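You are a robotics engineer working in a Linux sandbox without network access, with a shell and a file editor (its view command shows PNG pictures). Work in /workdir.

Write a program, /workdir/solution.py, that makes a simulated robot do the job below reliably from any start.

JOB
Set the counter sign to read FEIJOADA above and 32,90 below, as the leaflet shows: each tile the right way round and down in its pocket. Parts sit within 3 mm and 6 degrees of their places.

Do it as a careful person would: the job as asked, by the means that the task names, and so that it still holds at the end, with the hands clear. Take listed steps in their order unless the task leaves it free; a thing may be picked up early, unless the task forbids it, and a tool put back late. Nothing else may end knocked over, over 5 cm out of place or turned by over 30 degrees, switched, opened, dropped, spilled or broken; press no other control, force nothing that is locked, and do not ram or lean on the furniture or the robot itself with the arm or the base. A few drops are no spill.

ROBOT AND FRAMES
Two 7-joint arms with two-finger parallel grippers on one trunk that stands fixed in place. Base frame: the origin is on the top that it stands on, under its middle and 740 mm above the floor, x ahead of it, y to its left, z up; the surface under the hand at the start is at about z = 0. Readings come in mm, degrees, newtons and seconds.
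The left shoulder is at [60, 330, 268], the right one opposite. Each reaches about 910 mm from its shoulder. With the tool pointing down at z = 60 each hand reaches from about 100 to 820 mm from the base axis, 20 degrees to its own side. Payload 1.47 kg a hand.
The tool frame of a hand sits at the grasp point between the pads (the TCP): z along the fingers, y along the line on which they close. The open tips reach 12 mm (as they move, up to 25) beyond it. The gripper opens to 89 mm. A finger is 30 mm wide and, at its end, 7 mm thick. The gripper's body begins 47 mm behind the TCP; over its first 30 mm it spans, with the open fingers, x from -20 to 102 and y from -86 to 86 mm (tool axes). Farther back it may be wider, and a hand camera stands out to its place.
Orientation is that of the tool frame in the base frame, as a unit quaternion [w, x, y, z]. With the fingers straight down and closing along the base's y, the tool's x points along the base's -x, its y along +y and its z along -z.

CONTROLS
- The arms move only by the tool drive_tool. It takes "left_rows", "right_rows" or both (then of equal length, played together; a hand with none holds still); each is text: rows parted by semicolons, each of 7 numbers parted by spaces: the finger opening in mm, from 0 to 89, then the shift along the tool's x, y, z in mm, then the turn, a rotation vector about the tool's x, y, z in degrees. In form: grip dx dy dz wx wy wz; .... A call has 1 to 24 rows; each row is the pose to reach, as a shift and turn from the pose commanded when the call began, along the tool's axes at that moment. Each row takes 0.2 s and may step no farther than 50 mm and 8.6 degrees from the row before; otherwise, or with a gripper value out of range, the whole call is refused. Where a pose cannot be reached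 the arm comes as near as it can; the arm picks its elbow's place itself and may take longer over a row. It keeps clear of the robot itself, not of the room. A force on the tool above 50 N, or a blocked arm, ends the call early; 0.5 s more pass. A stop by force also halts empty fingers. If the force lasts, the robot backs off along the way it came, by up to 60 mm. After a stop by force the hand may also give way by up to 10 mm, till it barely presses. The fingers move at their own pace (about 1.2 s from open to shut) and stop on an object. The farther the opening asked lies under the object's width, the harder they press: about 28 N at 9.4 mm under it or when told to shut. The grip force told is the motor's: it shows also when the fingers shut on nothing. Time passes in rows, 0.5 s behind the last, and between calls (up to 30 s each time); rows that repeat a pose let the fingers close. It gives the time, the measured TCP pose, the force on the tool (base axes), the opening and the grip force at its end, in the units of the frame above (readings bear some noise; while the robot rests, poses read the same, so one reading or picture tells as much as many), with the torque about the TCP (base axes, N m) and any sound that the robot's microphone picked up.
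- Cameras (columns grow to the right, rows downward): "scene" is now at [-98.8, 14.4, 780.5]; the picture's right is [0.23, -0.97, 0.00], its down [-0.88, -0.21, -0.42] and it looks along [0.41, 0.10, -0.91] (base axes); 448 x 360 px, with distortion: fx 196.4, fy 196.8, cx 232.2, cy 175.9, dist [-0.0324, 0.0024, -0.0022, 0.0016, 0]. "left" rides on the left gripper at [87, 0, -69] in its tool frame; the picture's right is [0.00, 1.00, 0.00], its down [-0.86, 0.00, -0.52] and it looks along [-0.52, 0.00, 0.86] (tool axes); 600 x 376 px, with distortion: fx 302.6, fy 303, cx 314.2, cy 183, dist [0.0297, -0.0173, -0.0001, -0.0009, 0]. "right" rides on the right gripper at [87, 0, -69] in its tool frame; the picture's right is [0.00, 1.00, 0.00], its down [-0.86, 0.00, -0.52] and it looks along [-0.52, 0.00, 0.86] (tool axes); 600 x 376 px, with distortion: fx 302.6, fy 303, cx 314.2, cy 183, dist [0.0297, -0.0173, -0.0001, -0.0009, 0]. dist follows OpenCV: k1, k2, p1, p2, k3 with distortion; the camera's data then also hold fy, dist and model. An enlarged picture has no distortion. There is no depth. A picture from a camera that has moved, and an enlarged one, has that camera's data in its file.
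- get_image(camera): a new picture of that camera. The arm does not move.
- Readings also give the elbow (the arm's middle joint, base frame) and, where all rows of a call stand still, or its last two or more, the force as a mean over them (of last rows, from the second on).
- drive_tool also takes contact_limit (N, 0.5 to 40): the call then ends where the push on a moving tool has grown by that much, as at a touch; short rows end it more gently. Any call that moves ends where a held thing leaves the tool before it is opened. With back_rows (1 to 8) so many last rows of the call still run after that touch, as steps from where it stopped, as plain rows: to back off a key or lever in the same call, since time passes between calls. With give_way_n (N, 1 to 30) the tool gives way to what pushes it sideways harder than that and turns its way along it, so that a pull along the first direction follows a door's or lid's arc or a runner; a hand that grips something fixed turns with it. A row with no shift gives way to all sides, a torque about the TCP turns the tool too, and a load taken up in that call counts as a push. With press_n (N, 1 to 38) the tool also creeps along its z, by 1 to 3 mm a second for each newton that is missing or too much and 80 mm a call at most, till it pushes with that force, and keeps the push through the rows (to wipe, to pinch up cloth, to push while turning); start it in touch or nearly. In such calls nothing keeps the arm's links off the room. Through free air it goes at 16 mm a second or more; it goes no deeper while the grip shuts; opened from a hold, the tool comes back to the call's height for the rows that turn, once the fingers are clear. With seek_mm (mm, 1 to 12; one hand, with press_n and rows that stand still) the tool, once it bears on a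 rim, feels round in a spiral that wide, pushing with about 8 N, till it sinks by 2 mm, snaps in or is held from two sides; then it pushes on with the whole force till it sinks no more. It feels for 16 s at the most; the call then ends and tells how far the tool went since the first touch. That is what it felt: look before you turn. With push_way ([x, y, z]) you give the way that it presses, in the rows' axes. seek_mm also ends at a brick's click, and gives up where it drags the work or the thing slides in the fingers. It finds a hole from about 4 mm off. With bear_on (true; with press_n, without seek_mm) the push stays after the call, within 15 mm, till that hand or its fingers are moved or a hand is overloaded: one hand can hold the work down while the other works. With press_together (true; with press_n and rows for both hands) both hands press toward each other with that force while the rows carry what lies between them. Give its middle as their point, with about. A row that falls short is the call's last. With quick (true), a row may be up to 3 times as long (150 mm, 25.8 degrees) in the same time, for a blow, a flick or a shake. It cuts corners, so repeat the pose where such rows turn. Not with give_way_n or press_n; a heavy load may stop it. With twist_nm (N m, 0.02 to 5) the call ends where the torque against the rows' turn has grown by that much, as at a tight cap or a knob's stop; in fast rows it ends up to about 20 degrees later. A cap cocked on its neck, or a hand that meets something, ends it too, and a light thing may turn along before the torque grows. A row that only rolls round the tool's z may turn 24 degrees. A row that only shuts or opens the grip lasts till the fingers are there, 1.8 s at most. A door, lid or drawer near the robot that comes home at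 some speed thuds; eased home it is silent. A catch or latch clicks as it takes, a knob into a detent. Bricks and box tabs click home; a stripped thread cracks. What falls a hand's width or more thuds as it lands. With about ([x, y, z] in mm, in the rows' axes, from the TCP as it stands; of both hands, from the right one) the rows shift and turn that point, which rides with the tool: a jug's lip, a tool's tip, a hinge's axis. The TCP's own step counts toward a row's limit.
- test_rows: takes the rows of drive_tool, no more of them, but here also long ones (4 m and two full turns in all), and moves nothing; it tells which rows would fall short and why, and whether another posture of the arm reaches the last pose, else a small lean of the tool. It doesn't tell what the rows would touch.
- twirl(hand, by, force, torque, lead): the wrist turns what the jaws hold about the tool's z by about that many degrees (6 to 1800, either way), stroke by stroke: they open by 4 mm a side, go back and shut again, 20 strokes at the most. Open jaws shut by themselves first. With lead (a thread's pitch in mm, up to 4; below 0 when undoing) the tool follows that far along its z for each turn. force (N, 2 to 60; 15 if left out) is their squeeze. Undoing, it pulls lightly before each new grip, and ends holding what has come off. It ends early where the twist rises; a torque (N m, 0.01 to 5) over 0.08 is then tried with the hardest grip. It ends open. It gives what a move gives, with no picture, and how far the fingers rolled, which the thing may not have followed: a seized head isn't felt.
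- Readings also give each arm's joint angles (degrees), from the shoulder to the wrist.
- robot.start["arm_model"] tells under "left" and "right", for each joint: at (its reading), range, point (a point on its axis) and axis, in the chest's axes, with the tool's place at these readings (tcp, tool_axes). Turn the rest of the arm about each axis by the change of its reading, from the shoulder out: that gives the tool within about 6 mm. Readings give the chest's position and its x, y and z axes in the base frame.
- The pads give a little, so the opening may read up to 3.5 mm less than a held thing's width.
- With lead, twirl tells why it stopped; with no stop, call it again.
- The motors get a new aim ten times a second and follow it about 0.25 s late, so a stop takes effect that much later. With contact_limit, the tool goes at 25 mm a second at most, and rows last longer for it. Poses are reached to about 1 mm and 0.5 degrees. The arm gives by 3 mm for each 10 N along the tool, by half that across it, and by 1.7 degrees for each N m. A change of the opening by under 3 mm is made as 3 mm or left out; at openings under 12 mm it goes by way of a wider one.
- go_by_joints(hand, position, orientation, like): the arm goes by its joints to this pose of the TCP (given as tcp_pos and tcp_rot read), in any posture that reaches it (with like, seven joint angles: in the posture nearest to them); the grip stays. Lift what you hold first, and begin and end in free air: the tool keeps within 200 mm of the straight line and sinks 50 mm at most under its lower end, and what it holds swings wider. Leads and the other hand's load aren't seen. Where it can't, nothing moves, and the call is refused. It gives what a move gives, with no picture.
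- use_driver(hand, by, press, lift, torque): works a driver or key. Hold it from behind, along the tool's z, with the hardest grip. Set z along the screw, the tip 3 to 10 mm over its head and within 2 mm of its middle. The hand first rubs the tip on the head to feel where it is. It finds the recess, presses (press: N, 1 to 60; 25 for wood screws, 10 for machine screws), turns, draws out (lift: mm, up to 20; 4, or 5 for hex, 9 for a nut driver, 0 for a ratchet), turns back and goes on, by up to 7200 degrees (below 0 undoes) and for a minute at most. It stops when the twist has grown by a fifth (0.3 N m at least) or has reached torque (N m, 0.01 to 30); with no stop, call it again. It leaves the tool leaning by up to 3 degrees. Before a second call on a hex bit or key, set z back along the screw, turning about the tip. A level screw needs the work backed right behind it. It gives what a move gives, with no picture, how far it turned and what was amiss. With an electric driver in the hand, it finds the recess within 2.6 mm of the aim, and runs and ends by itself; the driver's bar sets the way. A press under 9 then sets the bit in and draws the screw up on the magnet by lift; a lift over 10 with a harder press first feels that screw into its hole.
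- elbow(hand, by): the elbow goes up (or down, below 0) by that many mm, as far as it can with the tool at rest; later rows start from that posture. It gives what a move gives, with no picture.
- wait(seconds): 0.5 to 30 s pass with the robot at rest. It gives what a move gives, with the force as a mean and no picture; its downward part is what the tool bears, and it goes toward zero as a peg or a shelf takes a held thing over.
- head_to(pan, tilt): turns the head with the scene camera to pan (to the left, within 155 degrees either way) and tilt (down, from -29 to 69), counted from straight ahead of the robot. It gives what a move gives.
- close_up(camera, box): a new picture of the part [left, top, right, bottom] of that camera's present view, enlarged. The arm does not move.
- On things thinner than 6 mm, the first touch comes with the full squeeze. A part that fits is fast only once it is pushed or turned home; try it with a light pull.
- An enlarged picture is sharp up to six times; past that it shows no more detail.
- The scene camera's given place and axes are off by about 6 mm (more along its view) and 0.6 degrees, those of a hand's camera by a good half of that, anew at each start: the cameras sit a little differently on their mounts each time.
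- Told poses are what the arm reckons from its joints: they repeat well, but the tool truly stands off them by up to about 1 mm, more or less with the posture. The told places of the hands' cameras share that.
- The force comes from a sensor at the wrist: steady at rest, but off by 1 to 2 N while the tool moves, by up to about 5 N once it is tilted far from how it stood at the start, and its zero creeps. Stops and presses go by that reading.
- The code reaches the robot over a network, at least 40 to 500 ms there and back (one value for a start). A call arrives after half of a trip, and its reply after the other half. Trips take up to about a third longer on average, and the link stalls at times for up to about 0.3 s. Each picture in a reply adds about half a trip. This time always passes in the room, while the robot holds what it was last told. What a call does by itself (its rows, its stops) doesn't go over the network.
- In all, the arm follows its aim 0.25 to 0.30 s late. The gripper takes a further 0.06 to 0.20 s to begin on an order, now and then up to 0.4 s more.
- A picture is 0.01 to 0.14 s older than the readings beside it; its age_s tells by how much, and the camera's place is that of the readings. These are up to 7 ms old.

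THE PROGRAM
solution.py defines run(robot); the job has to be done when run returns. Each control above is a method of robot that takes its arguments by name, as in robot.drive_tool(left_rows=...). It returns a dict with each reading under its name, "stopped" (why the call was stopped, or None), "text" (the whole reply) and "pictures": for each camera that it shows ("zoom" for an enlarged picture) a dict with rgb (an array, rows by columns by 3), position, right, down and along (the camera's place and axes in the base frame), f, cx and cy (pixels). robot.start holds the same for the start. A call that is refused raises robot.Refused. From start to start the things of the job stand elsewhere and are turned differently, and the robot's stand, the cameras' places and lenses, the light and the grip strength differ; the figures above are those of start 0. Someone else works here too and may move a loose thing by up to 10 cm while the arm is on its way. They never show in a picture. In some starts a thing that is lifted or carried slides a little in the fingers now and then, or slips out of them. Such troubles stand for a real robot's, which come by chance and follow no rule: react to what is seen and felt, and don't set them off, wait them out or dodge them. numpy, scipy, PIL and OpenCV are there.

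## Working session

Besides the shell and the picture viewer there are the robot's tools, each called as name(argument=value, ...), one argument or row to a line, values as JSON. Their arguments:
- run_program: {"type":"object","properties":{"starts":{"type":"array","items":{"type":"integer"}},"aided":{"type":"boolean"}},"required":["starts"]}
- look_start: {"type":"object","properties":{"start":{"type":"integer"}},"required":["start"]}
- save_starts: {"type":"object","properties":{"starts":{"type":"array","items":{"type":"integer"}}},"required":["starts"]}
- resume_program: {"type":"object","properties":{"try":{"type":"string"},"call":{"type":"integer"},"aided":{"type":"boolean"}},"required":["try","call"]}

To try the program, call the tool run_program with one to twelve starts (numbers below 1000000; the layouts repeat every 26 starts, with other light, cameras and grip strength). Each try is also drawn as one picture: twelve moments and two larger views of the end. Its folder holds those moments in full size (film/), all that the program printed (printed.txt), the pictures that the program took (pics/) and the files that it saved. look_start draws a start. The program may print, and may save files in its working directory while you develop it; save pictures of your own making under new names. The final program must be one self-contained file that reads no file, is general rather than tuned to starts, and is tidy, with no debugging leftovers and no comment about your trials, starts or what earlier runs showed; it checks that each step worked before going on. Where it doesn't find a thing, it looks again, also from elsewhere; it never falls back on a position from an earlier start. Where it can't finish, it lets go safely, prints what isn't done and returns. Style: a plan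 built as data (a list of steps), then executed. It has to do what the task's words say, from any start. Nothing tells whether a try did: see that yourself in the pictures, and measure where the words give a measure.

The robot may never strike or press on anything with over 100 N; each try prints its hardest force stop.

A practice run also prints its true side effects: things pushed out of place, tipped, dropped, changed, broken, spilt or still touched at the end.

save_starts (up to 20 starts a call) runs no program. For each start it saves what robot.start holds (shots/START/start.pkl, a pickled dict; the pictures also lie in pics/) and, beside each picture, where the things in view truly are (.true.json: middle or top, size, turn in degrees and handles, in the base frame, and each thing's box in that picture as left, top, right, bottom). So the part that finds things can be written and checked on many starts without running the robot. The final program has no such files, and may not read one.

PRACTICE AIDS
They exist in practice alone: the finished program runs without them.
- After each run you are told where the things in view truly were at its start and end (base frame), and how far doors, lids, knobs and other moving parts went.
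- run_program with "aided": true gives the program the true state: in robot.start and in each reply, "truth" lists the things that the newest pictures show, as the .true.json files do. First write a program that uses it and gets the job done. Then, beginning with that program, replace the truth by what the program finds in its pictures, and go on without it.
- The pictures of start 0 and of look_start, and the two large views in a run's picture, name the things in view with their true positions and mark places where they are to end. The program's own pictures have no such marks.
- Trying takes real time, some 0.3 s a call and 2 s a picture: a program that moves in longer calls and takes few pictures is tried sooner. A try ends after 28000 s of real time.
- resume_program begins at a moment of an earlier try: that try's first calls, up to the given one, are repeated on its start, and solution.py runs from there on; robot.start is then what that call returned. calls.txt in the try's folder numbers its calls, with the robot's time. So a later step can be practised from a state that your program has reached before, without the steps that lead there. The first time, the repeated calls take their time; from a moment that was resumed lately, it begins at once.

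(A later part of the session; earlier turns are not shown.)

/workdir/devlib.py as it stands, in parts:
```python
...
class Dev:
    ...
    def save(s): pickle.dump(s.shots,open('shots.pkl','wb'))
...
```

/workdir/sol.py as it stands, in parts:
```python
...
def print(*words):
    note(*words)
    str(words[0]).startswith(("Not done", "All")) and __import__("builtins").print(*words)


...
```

run_program(
  starts=[125,126,127,128,129,130,131,132,133,134,135,136],
)

```text
start 125: the program ran to its end; ended at 703 s after 463 calls; force stops 0; side effects: none; picture: runs/044_start125/film.png
truly, at the start (base frame, mm): letter f tile middle [436.0, 52.0, 9.0], turned -81.0 degrees; letter e tile middle [170.0, 140.0, 9.0], turned -61.0 degrees; letter i tile middle [406.0, 633.0, 9.0], turned 72.0 degrees; letter j tile middle [301.0, 506.0, 9.0], turned 126.0 degrees; letter o tile middle [267.0, 26.0, 9.0], turned -128.0 degrees; letter d tile middle [371.0, -230.0, 9.0], turned 72.0 degrees; letter a tile middle [277.0, -136.0, 9.0], turned -31.0 degrees; figure two tile middle [382.0, -114.0, 9.0], turned -16.0 degrees; figure nine tile middle [124.0, 40.0, 9.0], turned 99.0 degrees; figure zero tile middle [418.0, 696.0, 9.0], turned -112.0 degrees; counter sign middle [306.0, 250.0, 36.0], turned -90.0 degrees; sign leaflet middle [580.0, 355.0, 133.0], turned -97.0 degrees; letter r tile middle [420.0, 500.0, 9.0], turned -93.0 degrees
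truly, at the end (base frame, mm): letter f tile middle [327.0, 390.0, 57.0], turned -90.0 degrees; letter e tile middle [327.0, 350.0, 57.0], turned -90.0 degrees; letter i tile middle [326.0, 310.0, 57.0], turned 90.0 degrees; letter j tile middle [326.0, 270.0, 56.0], turned -90.0 degrees; letter o tile middle [326.0, 230.0, 56.0], turned 90.0 degrees; letter a tile middle [326.0, 190.0, 56.0], turned -90.0 degrees; letter d tile middle [326.0, 150.0, 56.0], turned -90.0 degrees; letter a tile middle [326.0, 110.0, 57.0], turned -90.0 degrees; figure three tile middle [257.0, 290.0, 38.0], turned -90.0 degrees; figure two tile middle [257.0, 249.0, 38.0], turned -90.0 degrees; figure nine tile middle [257.0, 194.0, 38.0], turned -90.0 degrees; figure zero tile middle [257.0, 154.0, 38.0], turned 90.0 degrees
the left arm found no clear way
set the I: the fingers did not get hold of the tile
set the 3: the tile did not go down into its pocket
set the 3: the tile did not go down into its pocket
set the 3: the tile did not go down into its pocket
All tiles are set.

start 126: the program ran to its end; ended at 562 s after 361 calls; force stops 0; side effects: none; picture: runs/044_start126/film.png
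truly, at the start (base frame, mm): letter f tile middle [429.0, -31.0, 9.0], turned 68.0 degrees; letter e tile middle [205.0, -77.0, 9.0], turned -17.0 degrees; letter i tile middle [415.0, 606.0, 9.0], turned -48.0 degrees; letter j tile middle [256.0, 496.0, 9.0], turned 159.0 degrees; letter o tile middle [335.0, -8.0, 9.0], turned -162.0 degrees; letter d tile middle [344.0, -280.0, 9.0], turned -8.0 degrees; letter a tile middle [208.0, -217.0, 9.0], turned -58.0 degrees; figure two tile middle [458.0, -94.0, 9.0], turned 83.0 degrees; figure nine tile middle [285.0, -84.0, 9.0], turned -85.0 degrees; figure zero tile middle [347.0, 712.0, 9.0], turned -165.0 degrees; sign leaflet middle [576.0, 237.0, 133.0], turned -91.0 degrees; counter sign middle [306.0, 250.0, 36.0], turned -90.0 degrees; letter r tile middle [420.0, 500.0, 9.0], turned -93.0 degrees; figure five tile middle [335.0, 580.0, 9.0], turned -83.0 degrees
truly, at the end (base frame, mm): letter f tile middle [326.0, 390.0, 57.0], turned -90.0 degrees; letter e tile middle [327.0, 350.0, 57.0], turned -90.0 degrees; letter i tile middle [326.0, 310.0, 56.0], turned 90.0 degrees; letter j tile middle [326.0, 270.0, 57.0], turned -90.0 degrees; letter o tile middle [327.0, 230.0, 57.0], turned 90.0 degrees; letter a tile middle [326.0, 190.0, 56.0], turned -90.0 degrees; letter d tile middle [327.0, 149.0, 57.0], turned -90.0 degrees; letter a tile middle [327.0, 110.0, 57.0], turned -90.0 degrees; figure three tile middle [257.0, 290.0, 38.0], turned -90.0 degrees; figure two tile middle [257.0, 250.0, 38.0], turned -90.0 degrees; figure nine tile middle [258.0, 194.0, 38.0], turned -90.0 degrees; figure zero tile middle [257.0, 154.0, 38.0], turned -90.0 degrees
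the left arm found no clear way
All tiles are set.

start 127: the program ran to its end; ended at 714 s after 384 calls; force stops 0; side effects: none; picture: runs/044_start127/film.png
truly, at the start (base frame, mm): letter f tile middle [446.0, -209.0, 9.0], turned 174.0 degrees; letter e tile middle [105.0, -51.0, 9.0], turned 106.0 degrees; letter i tile middle [612.0, 426.0, 9.0], turned 65.0 degrees; letter j tile middle [308.0, 344.0, 9.0], turned -83.0 degrees; letter o tile middle [449.0, -123.0, 9.0], turned -150.0 degrees; letter a tile middle [195.0, 435.0, 9.0], turned 155.0 degrees; letter d tile middle [283.0, -384.0, 9.0], turned 16.0 degrees; letter a tile middle [161.0, -351.0, 9.0], turned 154.0 degrees; figure three tile middle [167.0, 305.0, 9.0], turned -115.0 degrees; figure two tile middle [252.0, -137.0, 9.0], turned -139.0 degrees; figure nine tile middle [355.0, -276.0, 9.0], turned 101.0 degrees; figure zero tile middle [331.0, 526.0, 9.0], turned 67.0 degrees; counter sign middle [306.0, 100.0, 36.0], turned -90.0 degrees; sign leaflet middle [580.0, 152.0, 133.0], turned -92.0 degrees; letter r tile middle [420.0, 350.0, 9.0], turned -93.0 degrees; figure five tile middle [335.0, 430.0, 9.0], turned -83.0 degrees
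truly, at the end (base frame, mm): letter f tile middle [326.0, 239.0, 56.0], turned -90.0 degrees; letter e tile middle [327.0, 200.0, 57.0], turned -90.0 degrees; letter i tile middle [327.0, 160.0, 57.0], turned -90.0 degrees; letter j tile middle [326.0, 120.0, 56.0], turned -90.0 degrees; letter o tile middle [326.0, 80.0, 56.0], turned -90.0 degrees; letter a tile middle [327.0, 40.0, 57.0], turned -90.0 degrees; letter d tile middle [326.0, 0.0, 57.0], turned -90.0 degrees; letter a tile middle [326.0, -40.0, 56.0], turned -90.0 degrees; figure three tile middle [257.0, 140.0, 38.0], turned -90.0 degrees; figure two tile middle [257.0, 100.0, 38.0], turned -90.0 degrees; figure nine tile middle [257.0, 44.0, 38.0], turned -90.0 degrees; figure zero tile middle [257.0, 4.0, 38.0], turned 90.0 degrees
set the D: the fingers did not get hold of the tile
All tiles are set.

start 128: the program ran to its end; ended at 1008 s after 507 calls; force stops 0; side effects: none; picture: runs/044_start128/film.png
truly, at the start (base frame, mm): letter f tile middle [536.0, -215.0, 9.0], turned 50.0 degrees; letter e tile middle [173.0, -93.0, 9.0], turned 47.0 degrees; letter i tile middle [502.0, 422.0, 9.0], turned 74.0 degrees; letter j tile middle [307.0, 331.0, 9.0], turned -109.0 degrees; letter o tile middle [289.0, -141.0, 9.0], turned -113.0 degrees; letter a tile middle [180.0, 418.0, 9.0], turned -120.0 degrees; letter d tile middle [425.0, -286.0, 9.0], turned 171.0 degrees; letter a tile middle [155.0, -277.0, 9.0], turned 121.0 degrees; figure three tile middle [159.0, 335.0, 9.0], turned 118.0 degrees; figure two tile middle [395.0, -222.0, 9.0], turned 15.0 degrees; figure nine tile middle [302.0, -247.0, 9.0], turned 66.0 degrees; figure zero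 tile middle [542.0, 506.0, 9.0], turned 123.0 degrees; sign leaflet middle [586.0, 70.0, 133.0], turned -76.0 degrees; counter sign middle [306.0, 100.0, 36.0], turned -90.0 degrees; letter r tile middle [420.0, 350.0, 9.0], turned -93.0 degrees; figure five tile middle [335.0, 430.0, 9.0], turned -83.0 degrees
truly, at the end (base frame, mm): letter f tile middle [326.0, 240.0, 56.0], turned -90.0 degrees; letter e tile middle [326.0, 200.0, 56.0], turned -90.0 degrees; letter i tile middle [326.0, 160.0, 56.0], turned 90.0 degrees; letter j tile middle [326.0, 120.0, 56.0], turned -90.0 degrees; letter o tile middle [326.0, 80.0, 57.0], turned 90.0 degrees; letter a tile middle [326.0, 40.0, 56.0], turned -90.0 degrees; letter d tile middle [326.0, 0.0, 56.0], turned -90.0 degrees; letter a tile middle [326.0, -40.0, 56.0], turned -90.0 degrees; figure three tile middle [257.0, 140.0, 38.0], turned -90.0 degrees; figure two tile middle [257.0, 100.0, 38.0], turned -90.0 degrees; figure nine tile middle [257.0, 44.0, 38.0], turned -90.0 degrees; figure zero tile middle [257.0, 4.0, 38.0], turned -90.0 degrees
set the O: the O slipped out of the fingers
set the 3: the arm can't go in this way
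set the 3: the tile did not go down into its pocket
set the 3: the tile did not go down into its pocket
All tiles are set.

start 129: the program ran to its end; ended at 816 s after 425 calls; force stops 0; side effects: none; picture: runs/044_start129/film.png
truly, at the start (base frame, mm): letter f tile middle [392.0, -183.0, 9.0], turned -5.0 degrees; letter e tile middle [209.0, -51.0, 9.0], turned 162.0 degrees; letter i tile middle [384.0, 579.0, 9.0], turned 156.0 degrees; letter j tile middle [305.0, 437.0, 9.0], turned -12.0 degrees; letter o tile middle [343.0, -75.0, 9.0], turned -133.0 degrees; letter d tile middle [208.0, -223.0, 9.0], turned 161.0 degrees; letter a tile middle [21.0, -194.0, 9.0], turned -79.0 degrees; figure two tile middle [297.0, -179.0, 9.0], turned -6.0 degrees; figure nine tile middle [116.0, -175.0, 9.0], turned -49.0 degrees; figure zero tile middle [248.0, 470.0, 9.0], turned -6.0 degrees; counter sign middle [256.0, 200.0, 36.0], turned -90.0 degrees; sign leaflet middle [565.0, 308.0, 133.0], turned -83.0 degrees; letter r tile middle [370.0, 450.0, 9.0], turned -93.0 degrees
truly, at the end (base frame, mm): letter f tile middle [277.0, 340.0, 57.0], turned -90.0 degrees; letter e tile middle [277.0, 300.0, 57.0], turned -90.0 degrees; letter i tile middle [277.0, 260.0, 57.0], turned 90.0 degrees; letter j tile middle [277.0, 220.0, 57.0], turned -90.0 degrees; letter o tile middle [276.0, 180.0, 56.0], turned -90.0 degrees; letter a tile middle [276.0, 140.0, 56.0], turned -90.0 degrees; letter d tile middle [277.0, 100.0, 57.0], turned -90.0 degrees; letter a tile middle [277.0, 60.0, 57.0], turned -90.0 degrees; figure three tile middle [207.0, 240.0, 38.0], turned -90.0 degrees; figure two tile middle [207.0, 200.0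, 38.0], turned -90.0 degrees; figure nine tile middle [207.0, 144.0, 38.0], turned -90.0 degrees; figure zero tile middle [208.0, 104.0, 38.0], turned 90.0 degrees
set the F: the right arm found no clear way
All tiles are set.

start 130: the program ran to its end; ended at 798 s after 468 calls; force stops 0; side effects: none; picture: runs/044_start130/film.png
truly, at the start (base frame, mm): letter f tile middle [427.0, -250.0, 9.0], turned 137.0 degrees; letter e tile middle [144.0, -142.0, 9.0], turned 133.0 degrees; letter i tile middle [406.0, 511.0, 9.0], turned -89.0 degrees; letter j tile middle [268.0, 357.0, 9.0], turned -74.0 degrees; letter o tile middle [204.0, -203.0, 9.0], turned -5.0 degrees; letter d tile middle [384.0, -382.0, 9.0], turned -142.0 degrees; letter a tile middle [168.0, -317.0, 9.0], turned -77.0 degrees; figure three tile middle [189.0, 331.0, 9.0], turned 149.0 degrees; figure two tile middle [316.0, -125.0, 9.0], turned -145.0 degrees; figure nine tile middle [101.0, -251.0, 9.0], turned -82.0 degrees; figure zero tile middle [285.0, 633.0, 9.0], turned 93.0 degrees; sign leaflet middle [516.0, 33.0, 133.0], turned -93.0 degrees; counter sign middle [256.0, 100.0, 36.0], turned -90.0 degrees; letter r tile middle [370.0, 350.0, 9.0], turned -93.0 degrees
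truly, at the end (base frame, mm): letter f tile middle [276.0, 240.0, 56.0], turned -90.0 degrees; letter e tile middle [276.0, 200.0, 56.0], turned -90.0 degrees; letter i tile middle [277.0, 160.0, 57.0], turned 90.0 degrees; letter j tile middle [277.0, 120.0, 57.0], turned -90.0 degrees; letter o tile middle [276.0, 80.0, 57.0], turned 90.0 degrees; letter a tile middle [277.0, 40.0, 57.0], turned -90.0 degrees; letter d tile middle [276.0, 0.0, 56.0], turned -90.0 degrees; letter a tile middle [276.0, -40.0, 57.0], turned -90.0 degrees; figure three tile middle [207.0, 140.0, 38.0], turned -90.0 degrees; figure two tile middle [207.0, 100.0, 38.0], turned -90.0 degrees; figure nine tile middle [207.0, 44.0, 38.0], turned -90.0 degrees; figure zero tile middle [207.0, 4.0, 38.0], turned -90.0 degrees
the left arm found no clear way
the right arm found no clear way
the right arm found no clear way
All tiles are set.

start 131: the program ran to its end; ended at 679 s after 381 calls; force stops 0; side effects: none; picture: runs/044_start131/film.png
truly, at the start (base frame, mm): letter f tile middle [457.0, -174.0, 9.0], turned 110.0 degrees; letter e tile middle [255.0, -38.0, 9.0], turned -76.0 degrees; letter i tile middle [463.0, 603.0, 9.0], turned -57.0 degrees; letter j tile middle [282.0, 496.0, 9.0], turned 92.0 degrees; letter o tile middle [369.0, -8.0, 9.0], turned -37.0 degrees; letter a tile middle [200.0, 592.0, 9.0], turned 82.0 degrees; letter d tile middle [338.0, -165.0, 9.0], turned -69.0 degrees; letter a tile middle [294.0, -246.0, 9.0], turned 171.0 degrees; figure three tile middle [52.0, 441.0, 9.0], turned -176.0 degrees; figure two tile middle [297.0, -94.0, 9.0], turned -92.0 degrees; figure nine tile middle [113.0, 49.0, 9.0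], turned -29.0 degrees; figure zero tile middle [298.0, 783.0, 9.0], turned 15.0 degrees; letter p tile middle [250.0, 660.0, 9.0], turned -100.0 degrees; sign leaflet middle [566.0, 132.0, 133.0], turned -90.0 degrees; figure five tile middle [335.0, 580.0, 9.0], turned -83.0 degrees; letter r tile middle [420.0, 500.0, 9.0], turned -93.0 degrees
truly, at the end (base frame, mm): letter f tile middle [327.0, 390.0, 57.0], turned -90.0 degrees; letter e tile middle [327.0, 350.0, 57.0], turned -90.0 degrees; letter i tile middle [327.0, 310.0, 57.0], turned -90.0 degrees; letter j tile middle [327.0, 270.0, 57.0], turned -90.0 degrees; letter o tile middle [326.0, 230.0, 57.0], turned 90.0 degrees; letter a tile middle [327.0, 189.0, 57.0], turned -90.0 degrees; letter d tile middle [327.0, 150.0, 57.0], turned -90.0 degrees; letter a tile middle [326.0, 109.0, 56.0], turned -90.0 degrees; figure three tile middle [257.0, 290.0, 38.0], turned -90.0 degrees; figure two tile middle [257.0, 250.0, 38.0], turned -90.0 degrees; figure nine tile middle [258.0, 194.0, 38.0], turned -90.0 degrees; figure zero tile middle [257.0, 154.0, 38.0], turned 90.0 degrees
the left arm found no clear way
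the right arm found no clear way
All tiles are set.

start 132: the program ran to its end; ended at 655 s after 374 calls; force stops 0; side effects: none; picture: runs/044_start132/film.png
truly, at the start (base frame, mm): letter f tile middle [453.0, -297.0, 9.0], turned 148.0 degrees; letter e tile middle [120.0, -137.0, 9.0], turned 172.0 degrees; letter i tile middle [494.0, 454.0, 9.0], turned -139.0 degrees; letter j tile middle [310.0, 351.0, 9.0], turned -83.0 degrees; letter o tile middle [361.0, -138.0, 9.0], turned 84.0 degrees; letter d tile middle [256.0, -283.0, 9.0], turned 134.0 degrees; letter a tile middle [105.0, -244.0, 9.0], turned -60.0 degrees; figure three tile middle [176.0, 349.0, 9.0], turned -98.0 degrees; figure two tile middle [333.0, -208.0, 9.0], turned 9.0 degrees; figure nine tile middle [265.0, -198.0, 9.0], turned -78.0 degrees; figure zero tile middle [247.0, 582.0, 9.0], turned -124.0 degrees; counter sign middle [306.0, 100.0, 36.0], turned -90.0 degrees; sign leaflet middle [590.0, 26.0, 133.0], turned -81.0 degrees; letter r tile middle [420.0, 350.0, 9.0], turned -93.0 degrees
truly, at the end (base frame, mm): letter f tile middle [327.0, 240.0, 57.0], turned -90.0 degrees; letter e tile middle [326.0, 200.0, 56.0], turned -90.0 degrees; letter i tile middle [326.0, 160.0, 57.0], turned -90.0 degrees; letter j tile middle [326.0, 120.0, 56.0], turned -90.0 degrees; letter o tile middle [327.0, 80.0, 57.0], turned -90.0 degrees; letter a tile middle [326.0, 40.0, 57.0], turned -90.0 degrees; letter d tile middle [326.0, 0.0, 56.0], turned -90.0 degrees; letter a tile middle [327.0, -40.0, 57.0], turned -90.0 degrees; figure three tile middle [258.0, 140.0, 38.0], turned -90.0 degrees; figure two tile middle [257.0, 100.0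, 38.0], turned -90.0 degrees; figure nine tile middle [257.0, 44.0, 38.0], turned -90.0 degrees; figure zero tile middle [257.0, 3.0, 38.0], turned 90.0 degrees
set the 3: the tile needs another grasp
All tiles are set.

start 133: the program ran to its end; ended at 717 s after 409 calls; force stops 0; side effects: none; picture: runs/044_start133/film.png
truly, at the start (base frame, mm): letter f tile middle [455.0, -197.0, 9.0], turned 33.0 degrees; letter e tile middle [174.0, -146.0, 9.0], turned 110.0 degrees; letter i tile middle [551.0, 439.0, 9.0], turned -48.0 degrees; letter j tile middle [216.0, 384.0, 9.0], turned 90.0 degrees; letter o tile middle [285.0, -104.0, 9.0], turned -95.0 degrees; letter d tile middle [528.0, -252.0, 9.0], turned -103.0 degrees; letter a tile middle [343.0, -307.0, 9.0], turned 142.0 degrees; figure three tile middle [247.0, 478.0, 9.0], turned 157.0 degrees; figure two tile middle [384.0, -188.0, 9.0], turned -179.0 degrees; figure nine tile middle [267.0, -246.0, 9.0], turned -85.0 degrees; figure zero tile middle [348.0, 548.0, 9.0], turned -87.0 degrees; counter sign middle [306.0, 150.0, 36.0], turned -90.0 degrees; sign leaflet middle [606.0, 132.0, 133.0], turned -79.0 degrees; letter r tile middle [420.0, 400.0, 9.0], turned -93.0 degrees
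truly, at the end (base frame, mm): letter f tile middle [327.0, 290.0, 57.0], turned -90.0 degrees; letter e tile middle [326.0, 250.0, 56.0], turned -90.0 degrees; letter i tile middle [326.0, 209.0, 57.0], turned 90.0 degrees; letter j tile middle [326.0, 170.0, 56.0], turned -90.0 degrees; letter o tile middle [326.0, 130.0, 56.0], turned -90.0 degrees; letter a tile middle [326.0, 90.0, 56.0], turned -90.0 degrees; letter d tile middle [326.0, 50.0, 57.0], turned -90.0 degrees; letter a tile middle [326.0, 10.0, 56.0], turned -90.0 degrees; figure three tile middle [257.0, 190.0, 38.0], turned -90.0 degrees; figure two tile middle [257.0, 150.0, 38.0], turned -90.0 degrees; figure nine tile middle [257.0, 94.0, 38.0], turned -90.0 degrees; figure zero tile middle [257.0, 54.0, 38.0], turned 90.0 degrees
set the J: the J slipped out of the fingers
set the 3: the 3 slipped out of the fingers
set the 2: the 2 slipped out of the fingers
All tiles are set.

start 134: the program ran to its end; ended at 538 s after 353 calls; force stops 0; side effects: none; picture: runs/044_start134/film.png
truly, at the start (base frame, mm): letter f tile middle [524.0, -288.0, 9.0], turned -129.0 degrees; letter e tile middle [132.0, -101.0, 9.0], turned 105.0 degrees; letter i tile middle [564.0, 317.0, 9.0], turned -5.0 degrees; letter j tile middle [243.0, 308.0, 9.0], turned -96.0 degrees; letter o tile middle [358.0, -223.0, 9.0], turned -63.0 degrees; letter a tile middle [328.0, 315.0, 9.0], turned -168.0 degrees; letter d tile middle [350.0, -471.0, 9.0], turned -121.0 degrees; figure three tile middle [124.0, 208.0, 9.0], turned 130.0 degrees; figure two tile middle [400.0, -320.0, 9.0], turned 173.0 degrees; figure nine tile middle [275.0, -227.0, 9.0], turned -86.0 degrees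; figure zero tile middle [502.0, 441.0, 9.0], turned -110.0 degrees; sign leaflet middle [575.0, -18.0, 133.0], turned -92.0 degrees; counter sign middle [306.0, 50.0, 36.0], turned -90.0 degrees; letter r tile middle [420.0, 300.0, 9.0], turned -93.0 degrees
truly, at the end (base frame, mm): letter f tile middle [327.0, 190.0, 57.0], turned -90.0 degrees; letter e tile middle [326.0, 150.0, 56.0], turned -90.0 degrees; letter i tile middle [327.0, 110.0, 57.0], turned -90.0 degrees; letter j tile middle [327.0, 70.0, 57.0], turned -90.0 degrees; letter o tile middle [326.0, 30.0, 56.0], turned -90.0 degrees; letter a tile middle [327.0, -10.0, 57.0], turned -90.0 degrees; letter d tile middle [327.0, -50.0, 57.0], turned -90.0 degrees; letter a tile middle [326.0, -90.0, 57.0], turned -90.0 degrees; figure three tile middle [257.0, 90.0, 38.0], turned -90.0 degrees; figure two tile middle [258.0, 50.0, 38.0], turned -90.0 degrees; figure nine tile middle [257.0, -6.0, 38.0], turned -90.0 degrees; figure zero tile middle [257.0, -46.0, 38.0], turned -90.0 degrees
All tiles are set.

start 135: the program ran to its end; ended at 699 s after 393 calls; force stops 0; side effects: none; picture: runs/044_start135/film.png
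truly, at the start (base frame, mm): letter f tile middle [328.0, -108.0, 9.0], turned -41.0 degrees; letter e tile middle [-2.0, 104.0, 9.0], turned -129.0 degrees; letter i tile middle [459.0, 652.0, 9.0], turned 105.0 degrees; letter o tile middle [313.0, 68.0, 9.0], turned -118.0 degrees; letter d tile middle [197.0, -68.0, 9.0], turned 97.0 degrees; letter a tile middle [129.0, -170.0, 9.0], turned -93.0 degrees; figure two tile middle [299.0, -40.0, 9.0], turned -34.0 degrees; figure nine tile middle [80.0, -108.0, 9.0], turned 6.0 degrees; figure zero tile middle [370.0, 736.0, 9.0], turned 49.0 degrees; sign leaflet middle [562.0, 264.0, 133.0], turned -86.0 degrees; letter r tile middle [370.0, 550.0, 9.0], turned -93.0 degrees; counter sign middle [256.0, 300.0, 36.0], turned -90.0 degrees; figure five tile middle [285.0, 630.0, 9.0], turned -83.0 degrees
truly, at the end (base frame, mm): letter f tile middle [277.0, 440.0, 57.0], turned -90.0 degrees; letter e tile middle [277.0, 400.0, 57.0], turned -90.0 degrees; letter i tile middle [277.0, 360.0, 57.0], turned 90.0 degrees; letter j tile middle [276.0, 320.0, 56.0], turned -90.0 degrees; letter o tile middle [277.0, 280.0, 57.0], turned -90.0 degrees; letter a tile middle [277.0, 240.0, 57.0], turned -90.0 degrees; letter d tile middle [277.0, 200.0, 57.0], turned -90.0 degrees; letter a tile middle [277.0, 159.0, 57.0], turned -90.0 degrees; figure three tile middle [208.0, 340.0, 38.0], turned -90.0 degrees; figure two tile middle [207.0, 300.0, 38.0], turned -90.0 degrees; figure nine tile middle [207.0, 244.0, 38.0], turned -90.0 degrees; figure zero tile middle [207.0, 204.0, 38.0], turned 90.0 degrees
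the right arm found no clear way
All tiles are set.

start 136: the program ran to its end; ended at 686 s after 395 calls; force stops 0; side effects: none; picture: runs/044_start136/film.png
truly, at the start (base frame, mm): letter f tile middle [440.0, -287.0, 9.0], turned 17.0 degrees; letter e tile middle [94.0, -203.0, 9.0], turned -164.0 degrees; letter i tile middle [512.0, 323.0, 9.0], turned 160.0 degrees; letter j tile middle [202.0, 235.0, 9.0], turned -25.0 degrees; letter o tile middle [272.0, -224.0, 9.0], turned -121.0 degrees; letter a tile middle [44.0, 234.0, 9.0], turned 75.0 degrees; figure three tile middle [134.0, 222.0, 9.0], turned 54.0 degrees; figure two tile middle [372.0, -321.0, 9.0], turned 63.0 degrees; figure nine tile middle [183.0, -257.0, 9.0], turned -111.0 degrees; figure zero tile middle [437.0, 444.0, 9.0], turned -52.0 degrees; sign leaflet middle [560.0, -18.0, 133.0], turned -84.0 degrees; counter sign middle [256.0, 0.0, 36.0], turned -90.0 degrees; letter r tile middle [370.0, 250.0, 9.0], turned -93.0 degrees
truly, at the end (base frame, mm): letter f tile middle [276.0, 140.0, 56.0], turned -90.0 degrees; letter e tile middle [277.0, 100.0, 57.0], turned -90.0 degrees; letter i tile middle [277.0, 59.0, 57.0], turned 90.0 degrees; letter j tile middle [277.0, 19.0, 57.0], turned -90.0 degrees; letter o tile middle [276.0, -20.0, 56.0], turned -90.0 degrees; letter a tile middle [276.0, -60.0, 56.0], turned -90.0 degrees; letter d tile middle [277.0, -101.0, 57.0], turned -90.0 degrees; letter a tile middle [276.0, -140.0, 56.0], turned -90.0 degrees; figure three tile middle [207.0, 40.0, 38.0], turned -90.0 degrees; figure two tile middle [207.0, 0.0, 38.0], turned -90.0 degrees; figure nine tile middle [207.0, -56.0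, 38.0], turned -90.0 degrees; figure zero tile middle [207.0, -97.0, 38.0], turned -90.0 degrees
All tiles are set.
```

```bash
cd /workdir && OMP_NUM_THREADS=1 timeout 550 python3 t_order.py 044 2>&1 | tail -40; rm -f log.txt; md5sum solution.py final_v9.py
```

```text
044_start125 in order [8, 11, 22, 25, 28, 31, 34, 37, 46, 49, 52, 55] {}
044_start126 in order [8, 11, 18, 21, 24, 29, 32, 35, 38, 41, 44, 48] {}
044_start127 in order [8, 11, 17, 20, 23, 26, 31, 35, 39, 42, 45, 48] {}
044_start128 in order [15, 18, 21, 24, 29, 34, 37, 42, 50, 53, 56, 59] {}
044_start129 in order [13, 16, 21, 26, 29, 32, 35, 38, 43, 46, 49, 52] {}
044_start130 in order [12, 15, 18, 21, 24, 32, 35, 39, 42, 45, 49, 52] {}
044_start131 in order [13, 16, 19, 22, 25, 31, 34, 37, 41, 44, 47, 50] {}
044_start132 in order [11, 14, 17, 20, 23, 26, 29, 33, 37, 40, 43, 46] {}
044_start133 in order [11, 14, 18, 23, 26, 29, 32, 35, 40, 45, 48, 51] {}
044_start134 in order [8, 11, 17, 20, 23, 26, 29, 32, 35, 38, 41, 44] {}
044_start135 in order [10, 15, 18, 21, 24, 27, 30, 33, 36, 39, 42, 46] {}
044_start136 in order [8, 14, 20, 23, 26, 29, 32, 36, 39, 42, 45, 48] {}
b680b772b6ba89890b274cf290393a0d  solution.py
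b680b772b6ba89890b274cf290393a0d  final_v9.py
```

View /workdir/runs/044_start125/film.png

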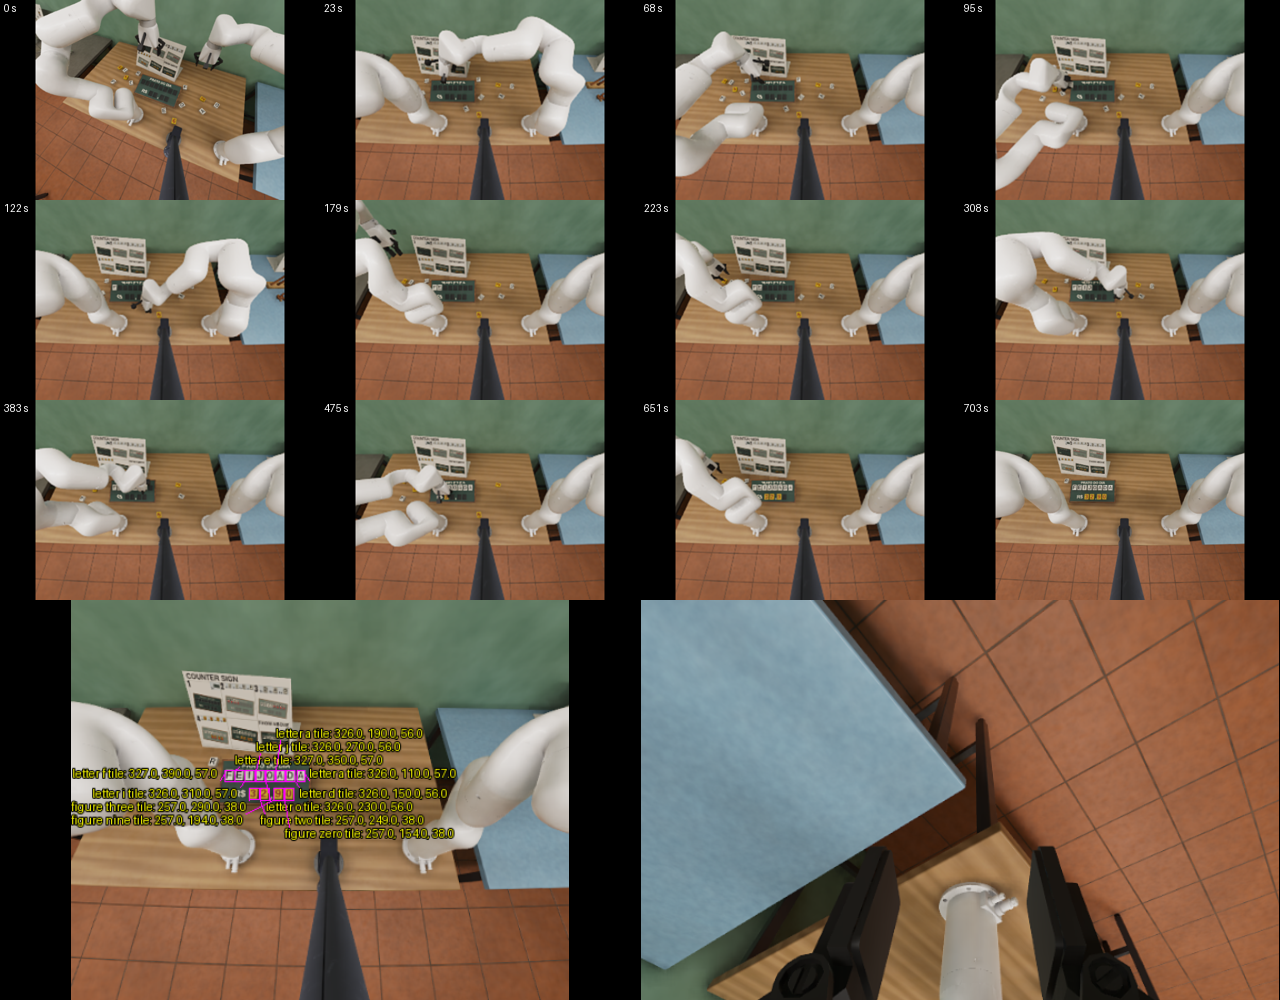

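View /workdir/runs/044_start133/film.png

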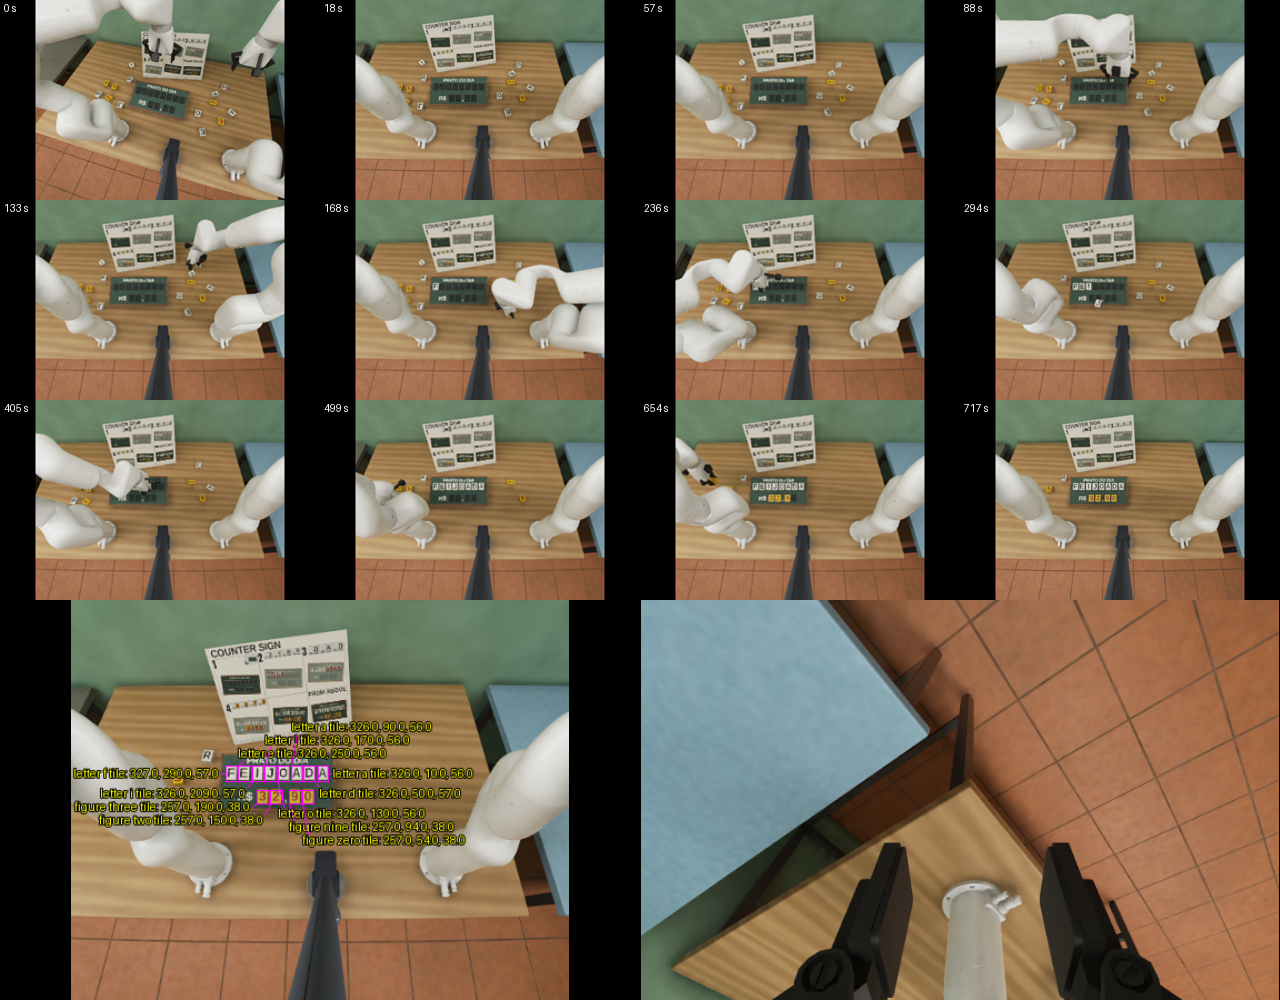

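```bash
cd /workdir; ls runs/044_start125/pics | tail -8; ls runs/044_start134/pics | tail -8; ls runs/044_start127/pics | tail -6; cat runs/044_start125/printed.txt
```

```text
500_left.json
500_left.png
503_left.json
503_left.png
506_left.json
506_left.png
509_left.json
509_left.png
383_left.json
383_left.png
386_left.json
386_left.png
390_left.json
390_left.png
393_left.json
393_left.png
424_left.json
424_left.png
427_left.json
427_left.png
430_left.json
430_left.png
the left arm found no clear way
set the I: the fingers did not get hold of the tile
set the 3: the tile did not go down into its pocket
set the 3: the tile did not go down into its pocket
set the 3: the tile did not go down into its pocket
All tiles are set.
```

```bash
cd /workdir && python3 - <<'E'
from PIL import Image
import glob
ims=[]
for s in (125,134,127,126):
    fs=sorted(glob.glob(f'runs/044_start{s}/pics/*_left.png')+glob.glob(f'runs/044_start{s}/pics/*_right.png'))
    ims.append([Image.open(f).convert('RGB') for f in fs[-3:]])
W,H=ims[0][0].size
m=Image.new('RGB',(W*3,H*4))
for r,row in enumerate(ims):
    for c,i in enumerate(row):
        m.paste(i.resize((W,H)),(c*W,r*H))
m.save('m044.png'); print(m.size)
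E
```

```text
(1800, 1504)
```

View /workdir/m044.png

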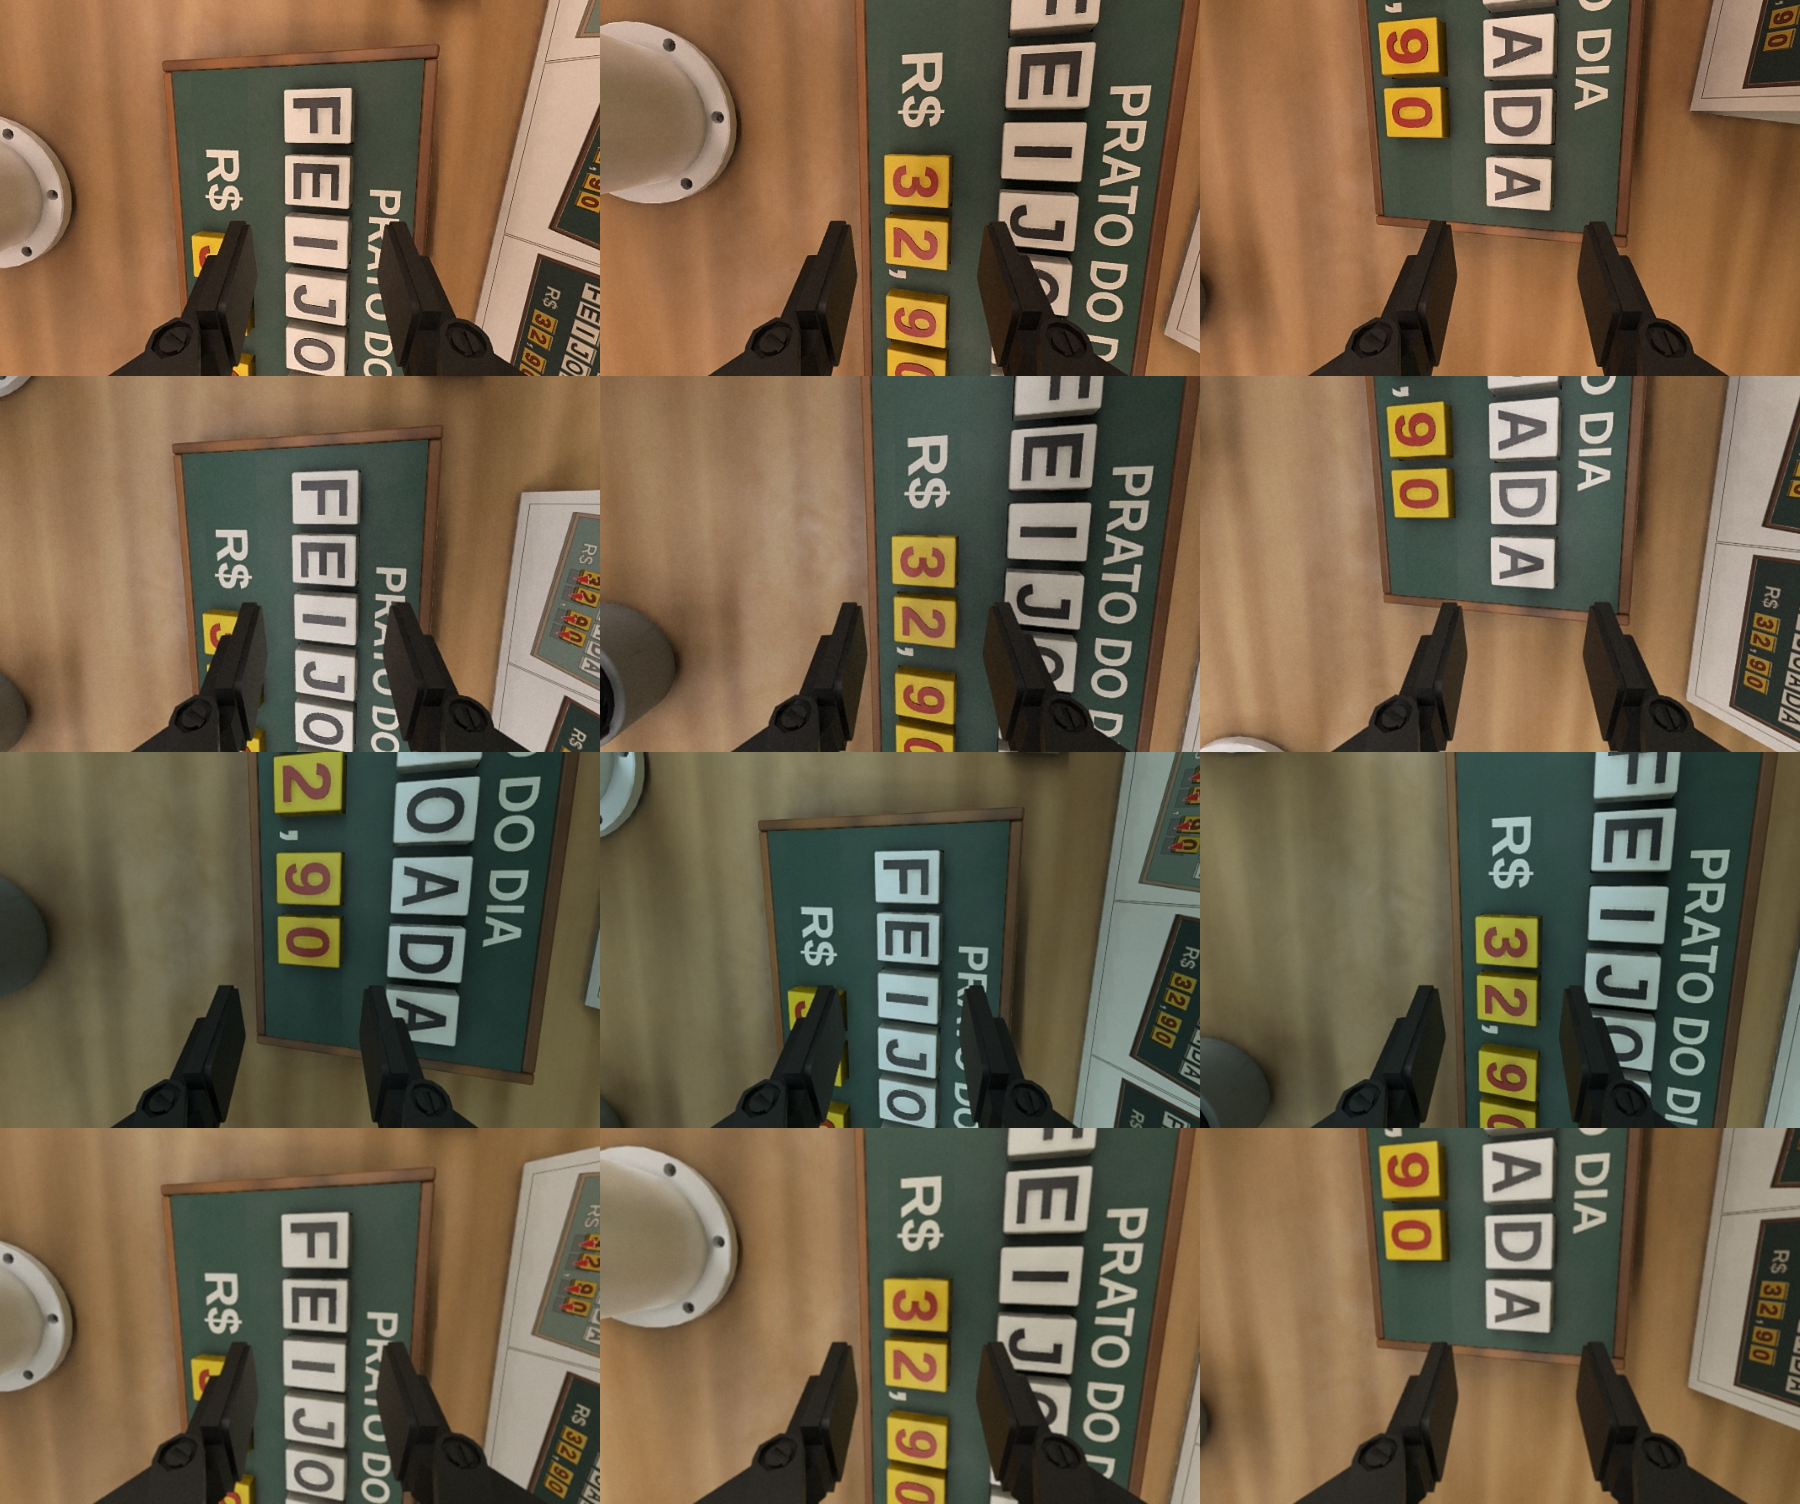

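```bash
cd /workdir && ls -d runs/042_* runs/044_* | wc -l; cat runs/042_*/printed.txt runs/044_*/printed.txt | sed -E 's/^set the [A-Z0-9]+: //; s/the [A-Z0-9] slipped/the tile slipped/' | sort | uniq -c | sort -rn; md5sum solution.py final_v9.py; grep -n -i "start [0-9]\|trial\|earlier run\|debug" solution.py | head
```

```text
24
     24 All tiles are set.
     11 the tile slipped out of the fingers
     10 the tile did not go down into its pocket
     10 the right arm found no clear way
      9 the left arm found no clear way
      9 the fingers did not get hold of the tile
      4 the tile was not where it had been seen
      2 the arm can't go in this way
      1 the tile needs another grasp
      1 the tile does not sit in its pocket
      1 the tile does not lie well in the fingers
      1 the left arm was stopped on its way: stopped (left hand): the held thing left the tool; the commanded pose is now the measured one
b680b772b6ba89890b274cf290393a0d  solution.py
b680b772b6ba89890b274cf290393a0d  final_v9.py
```

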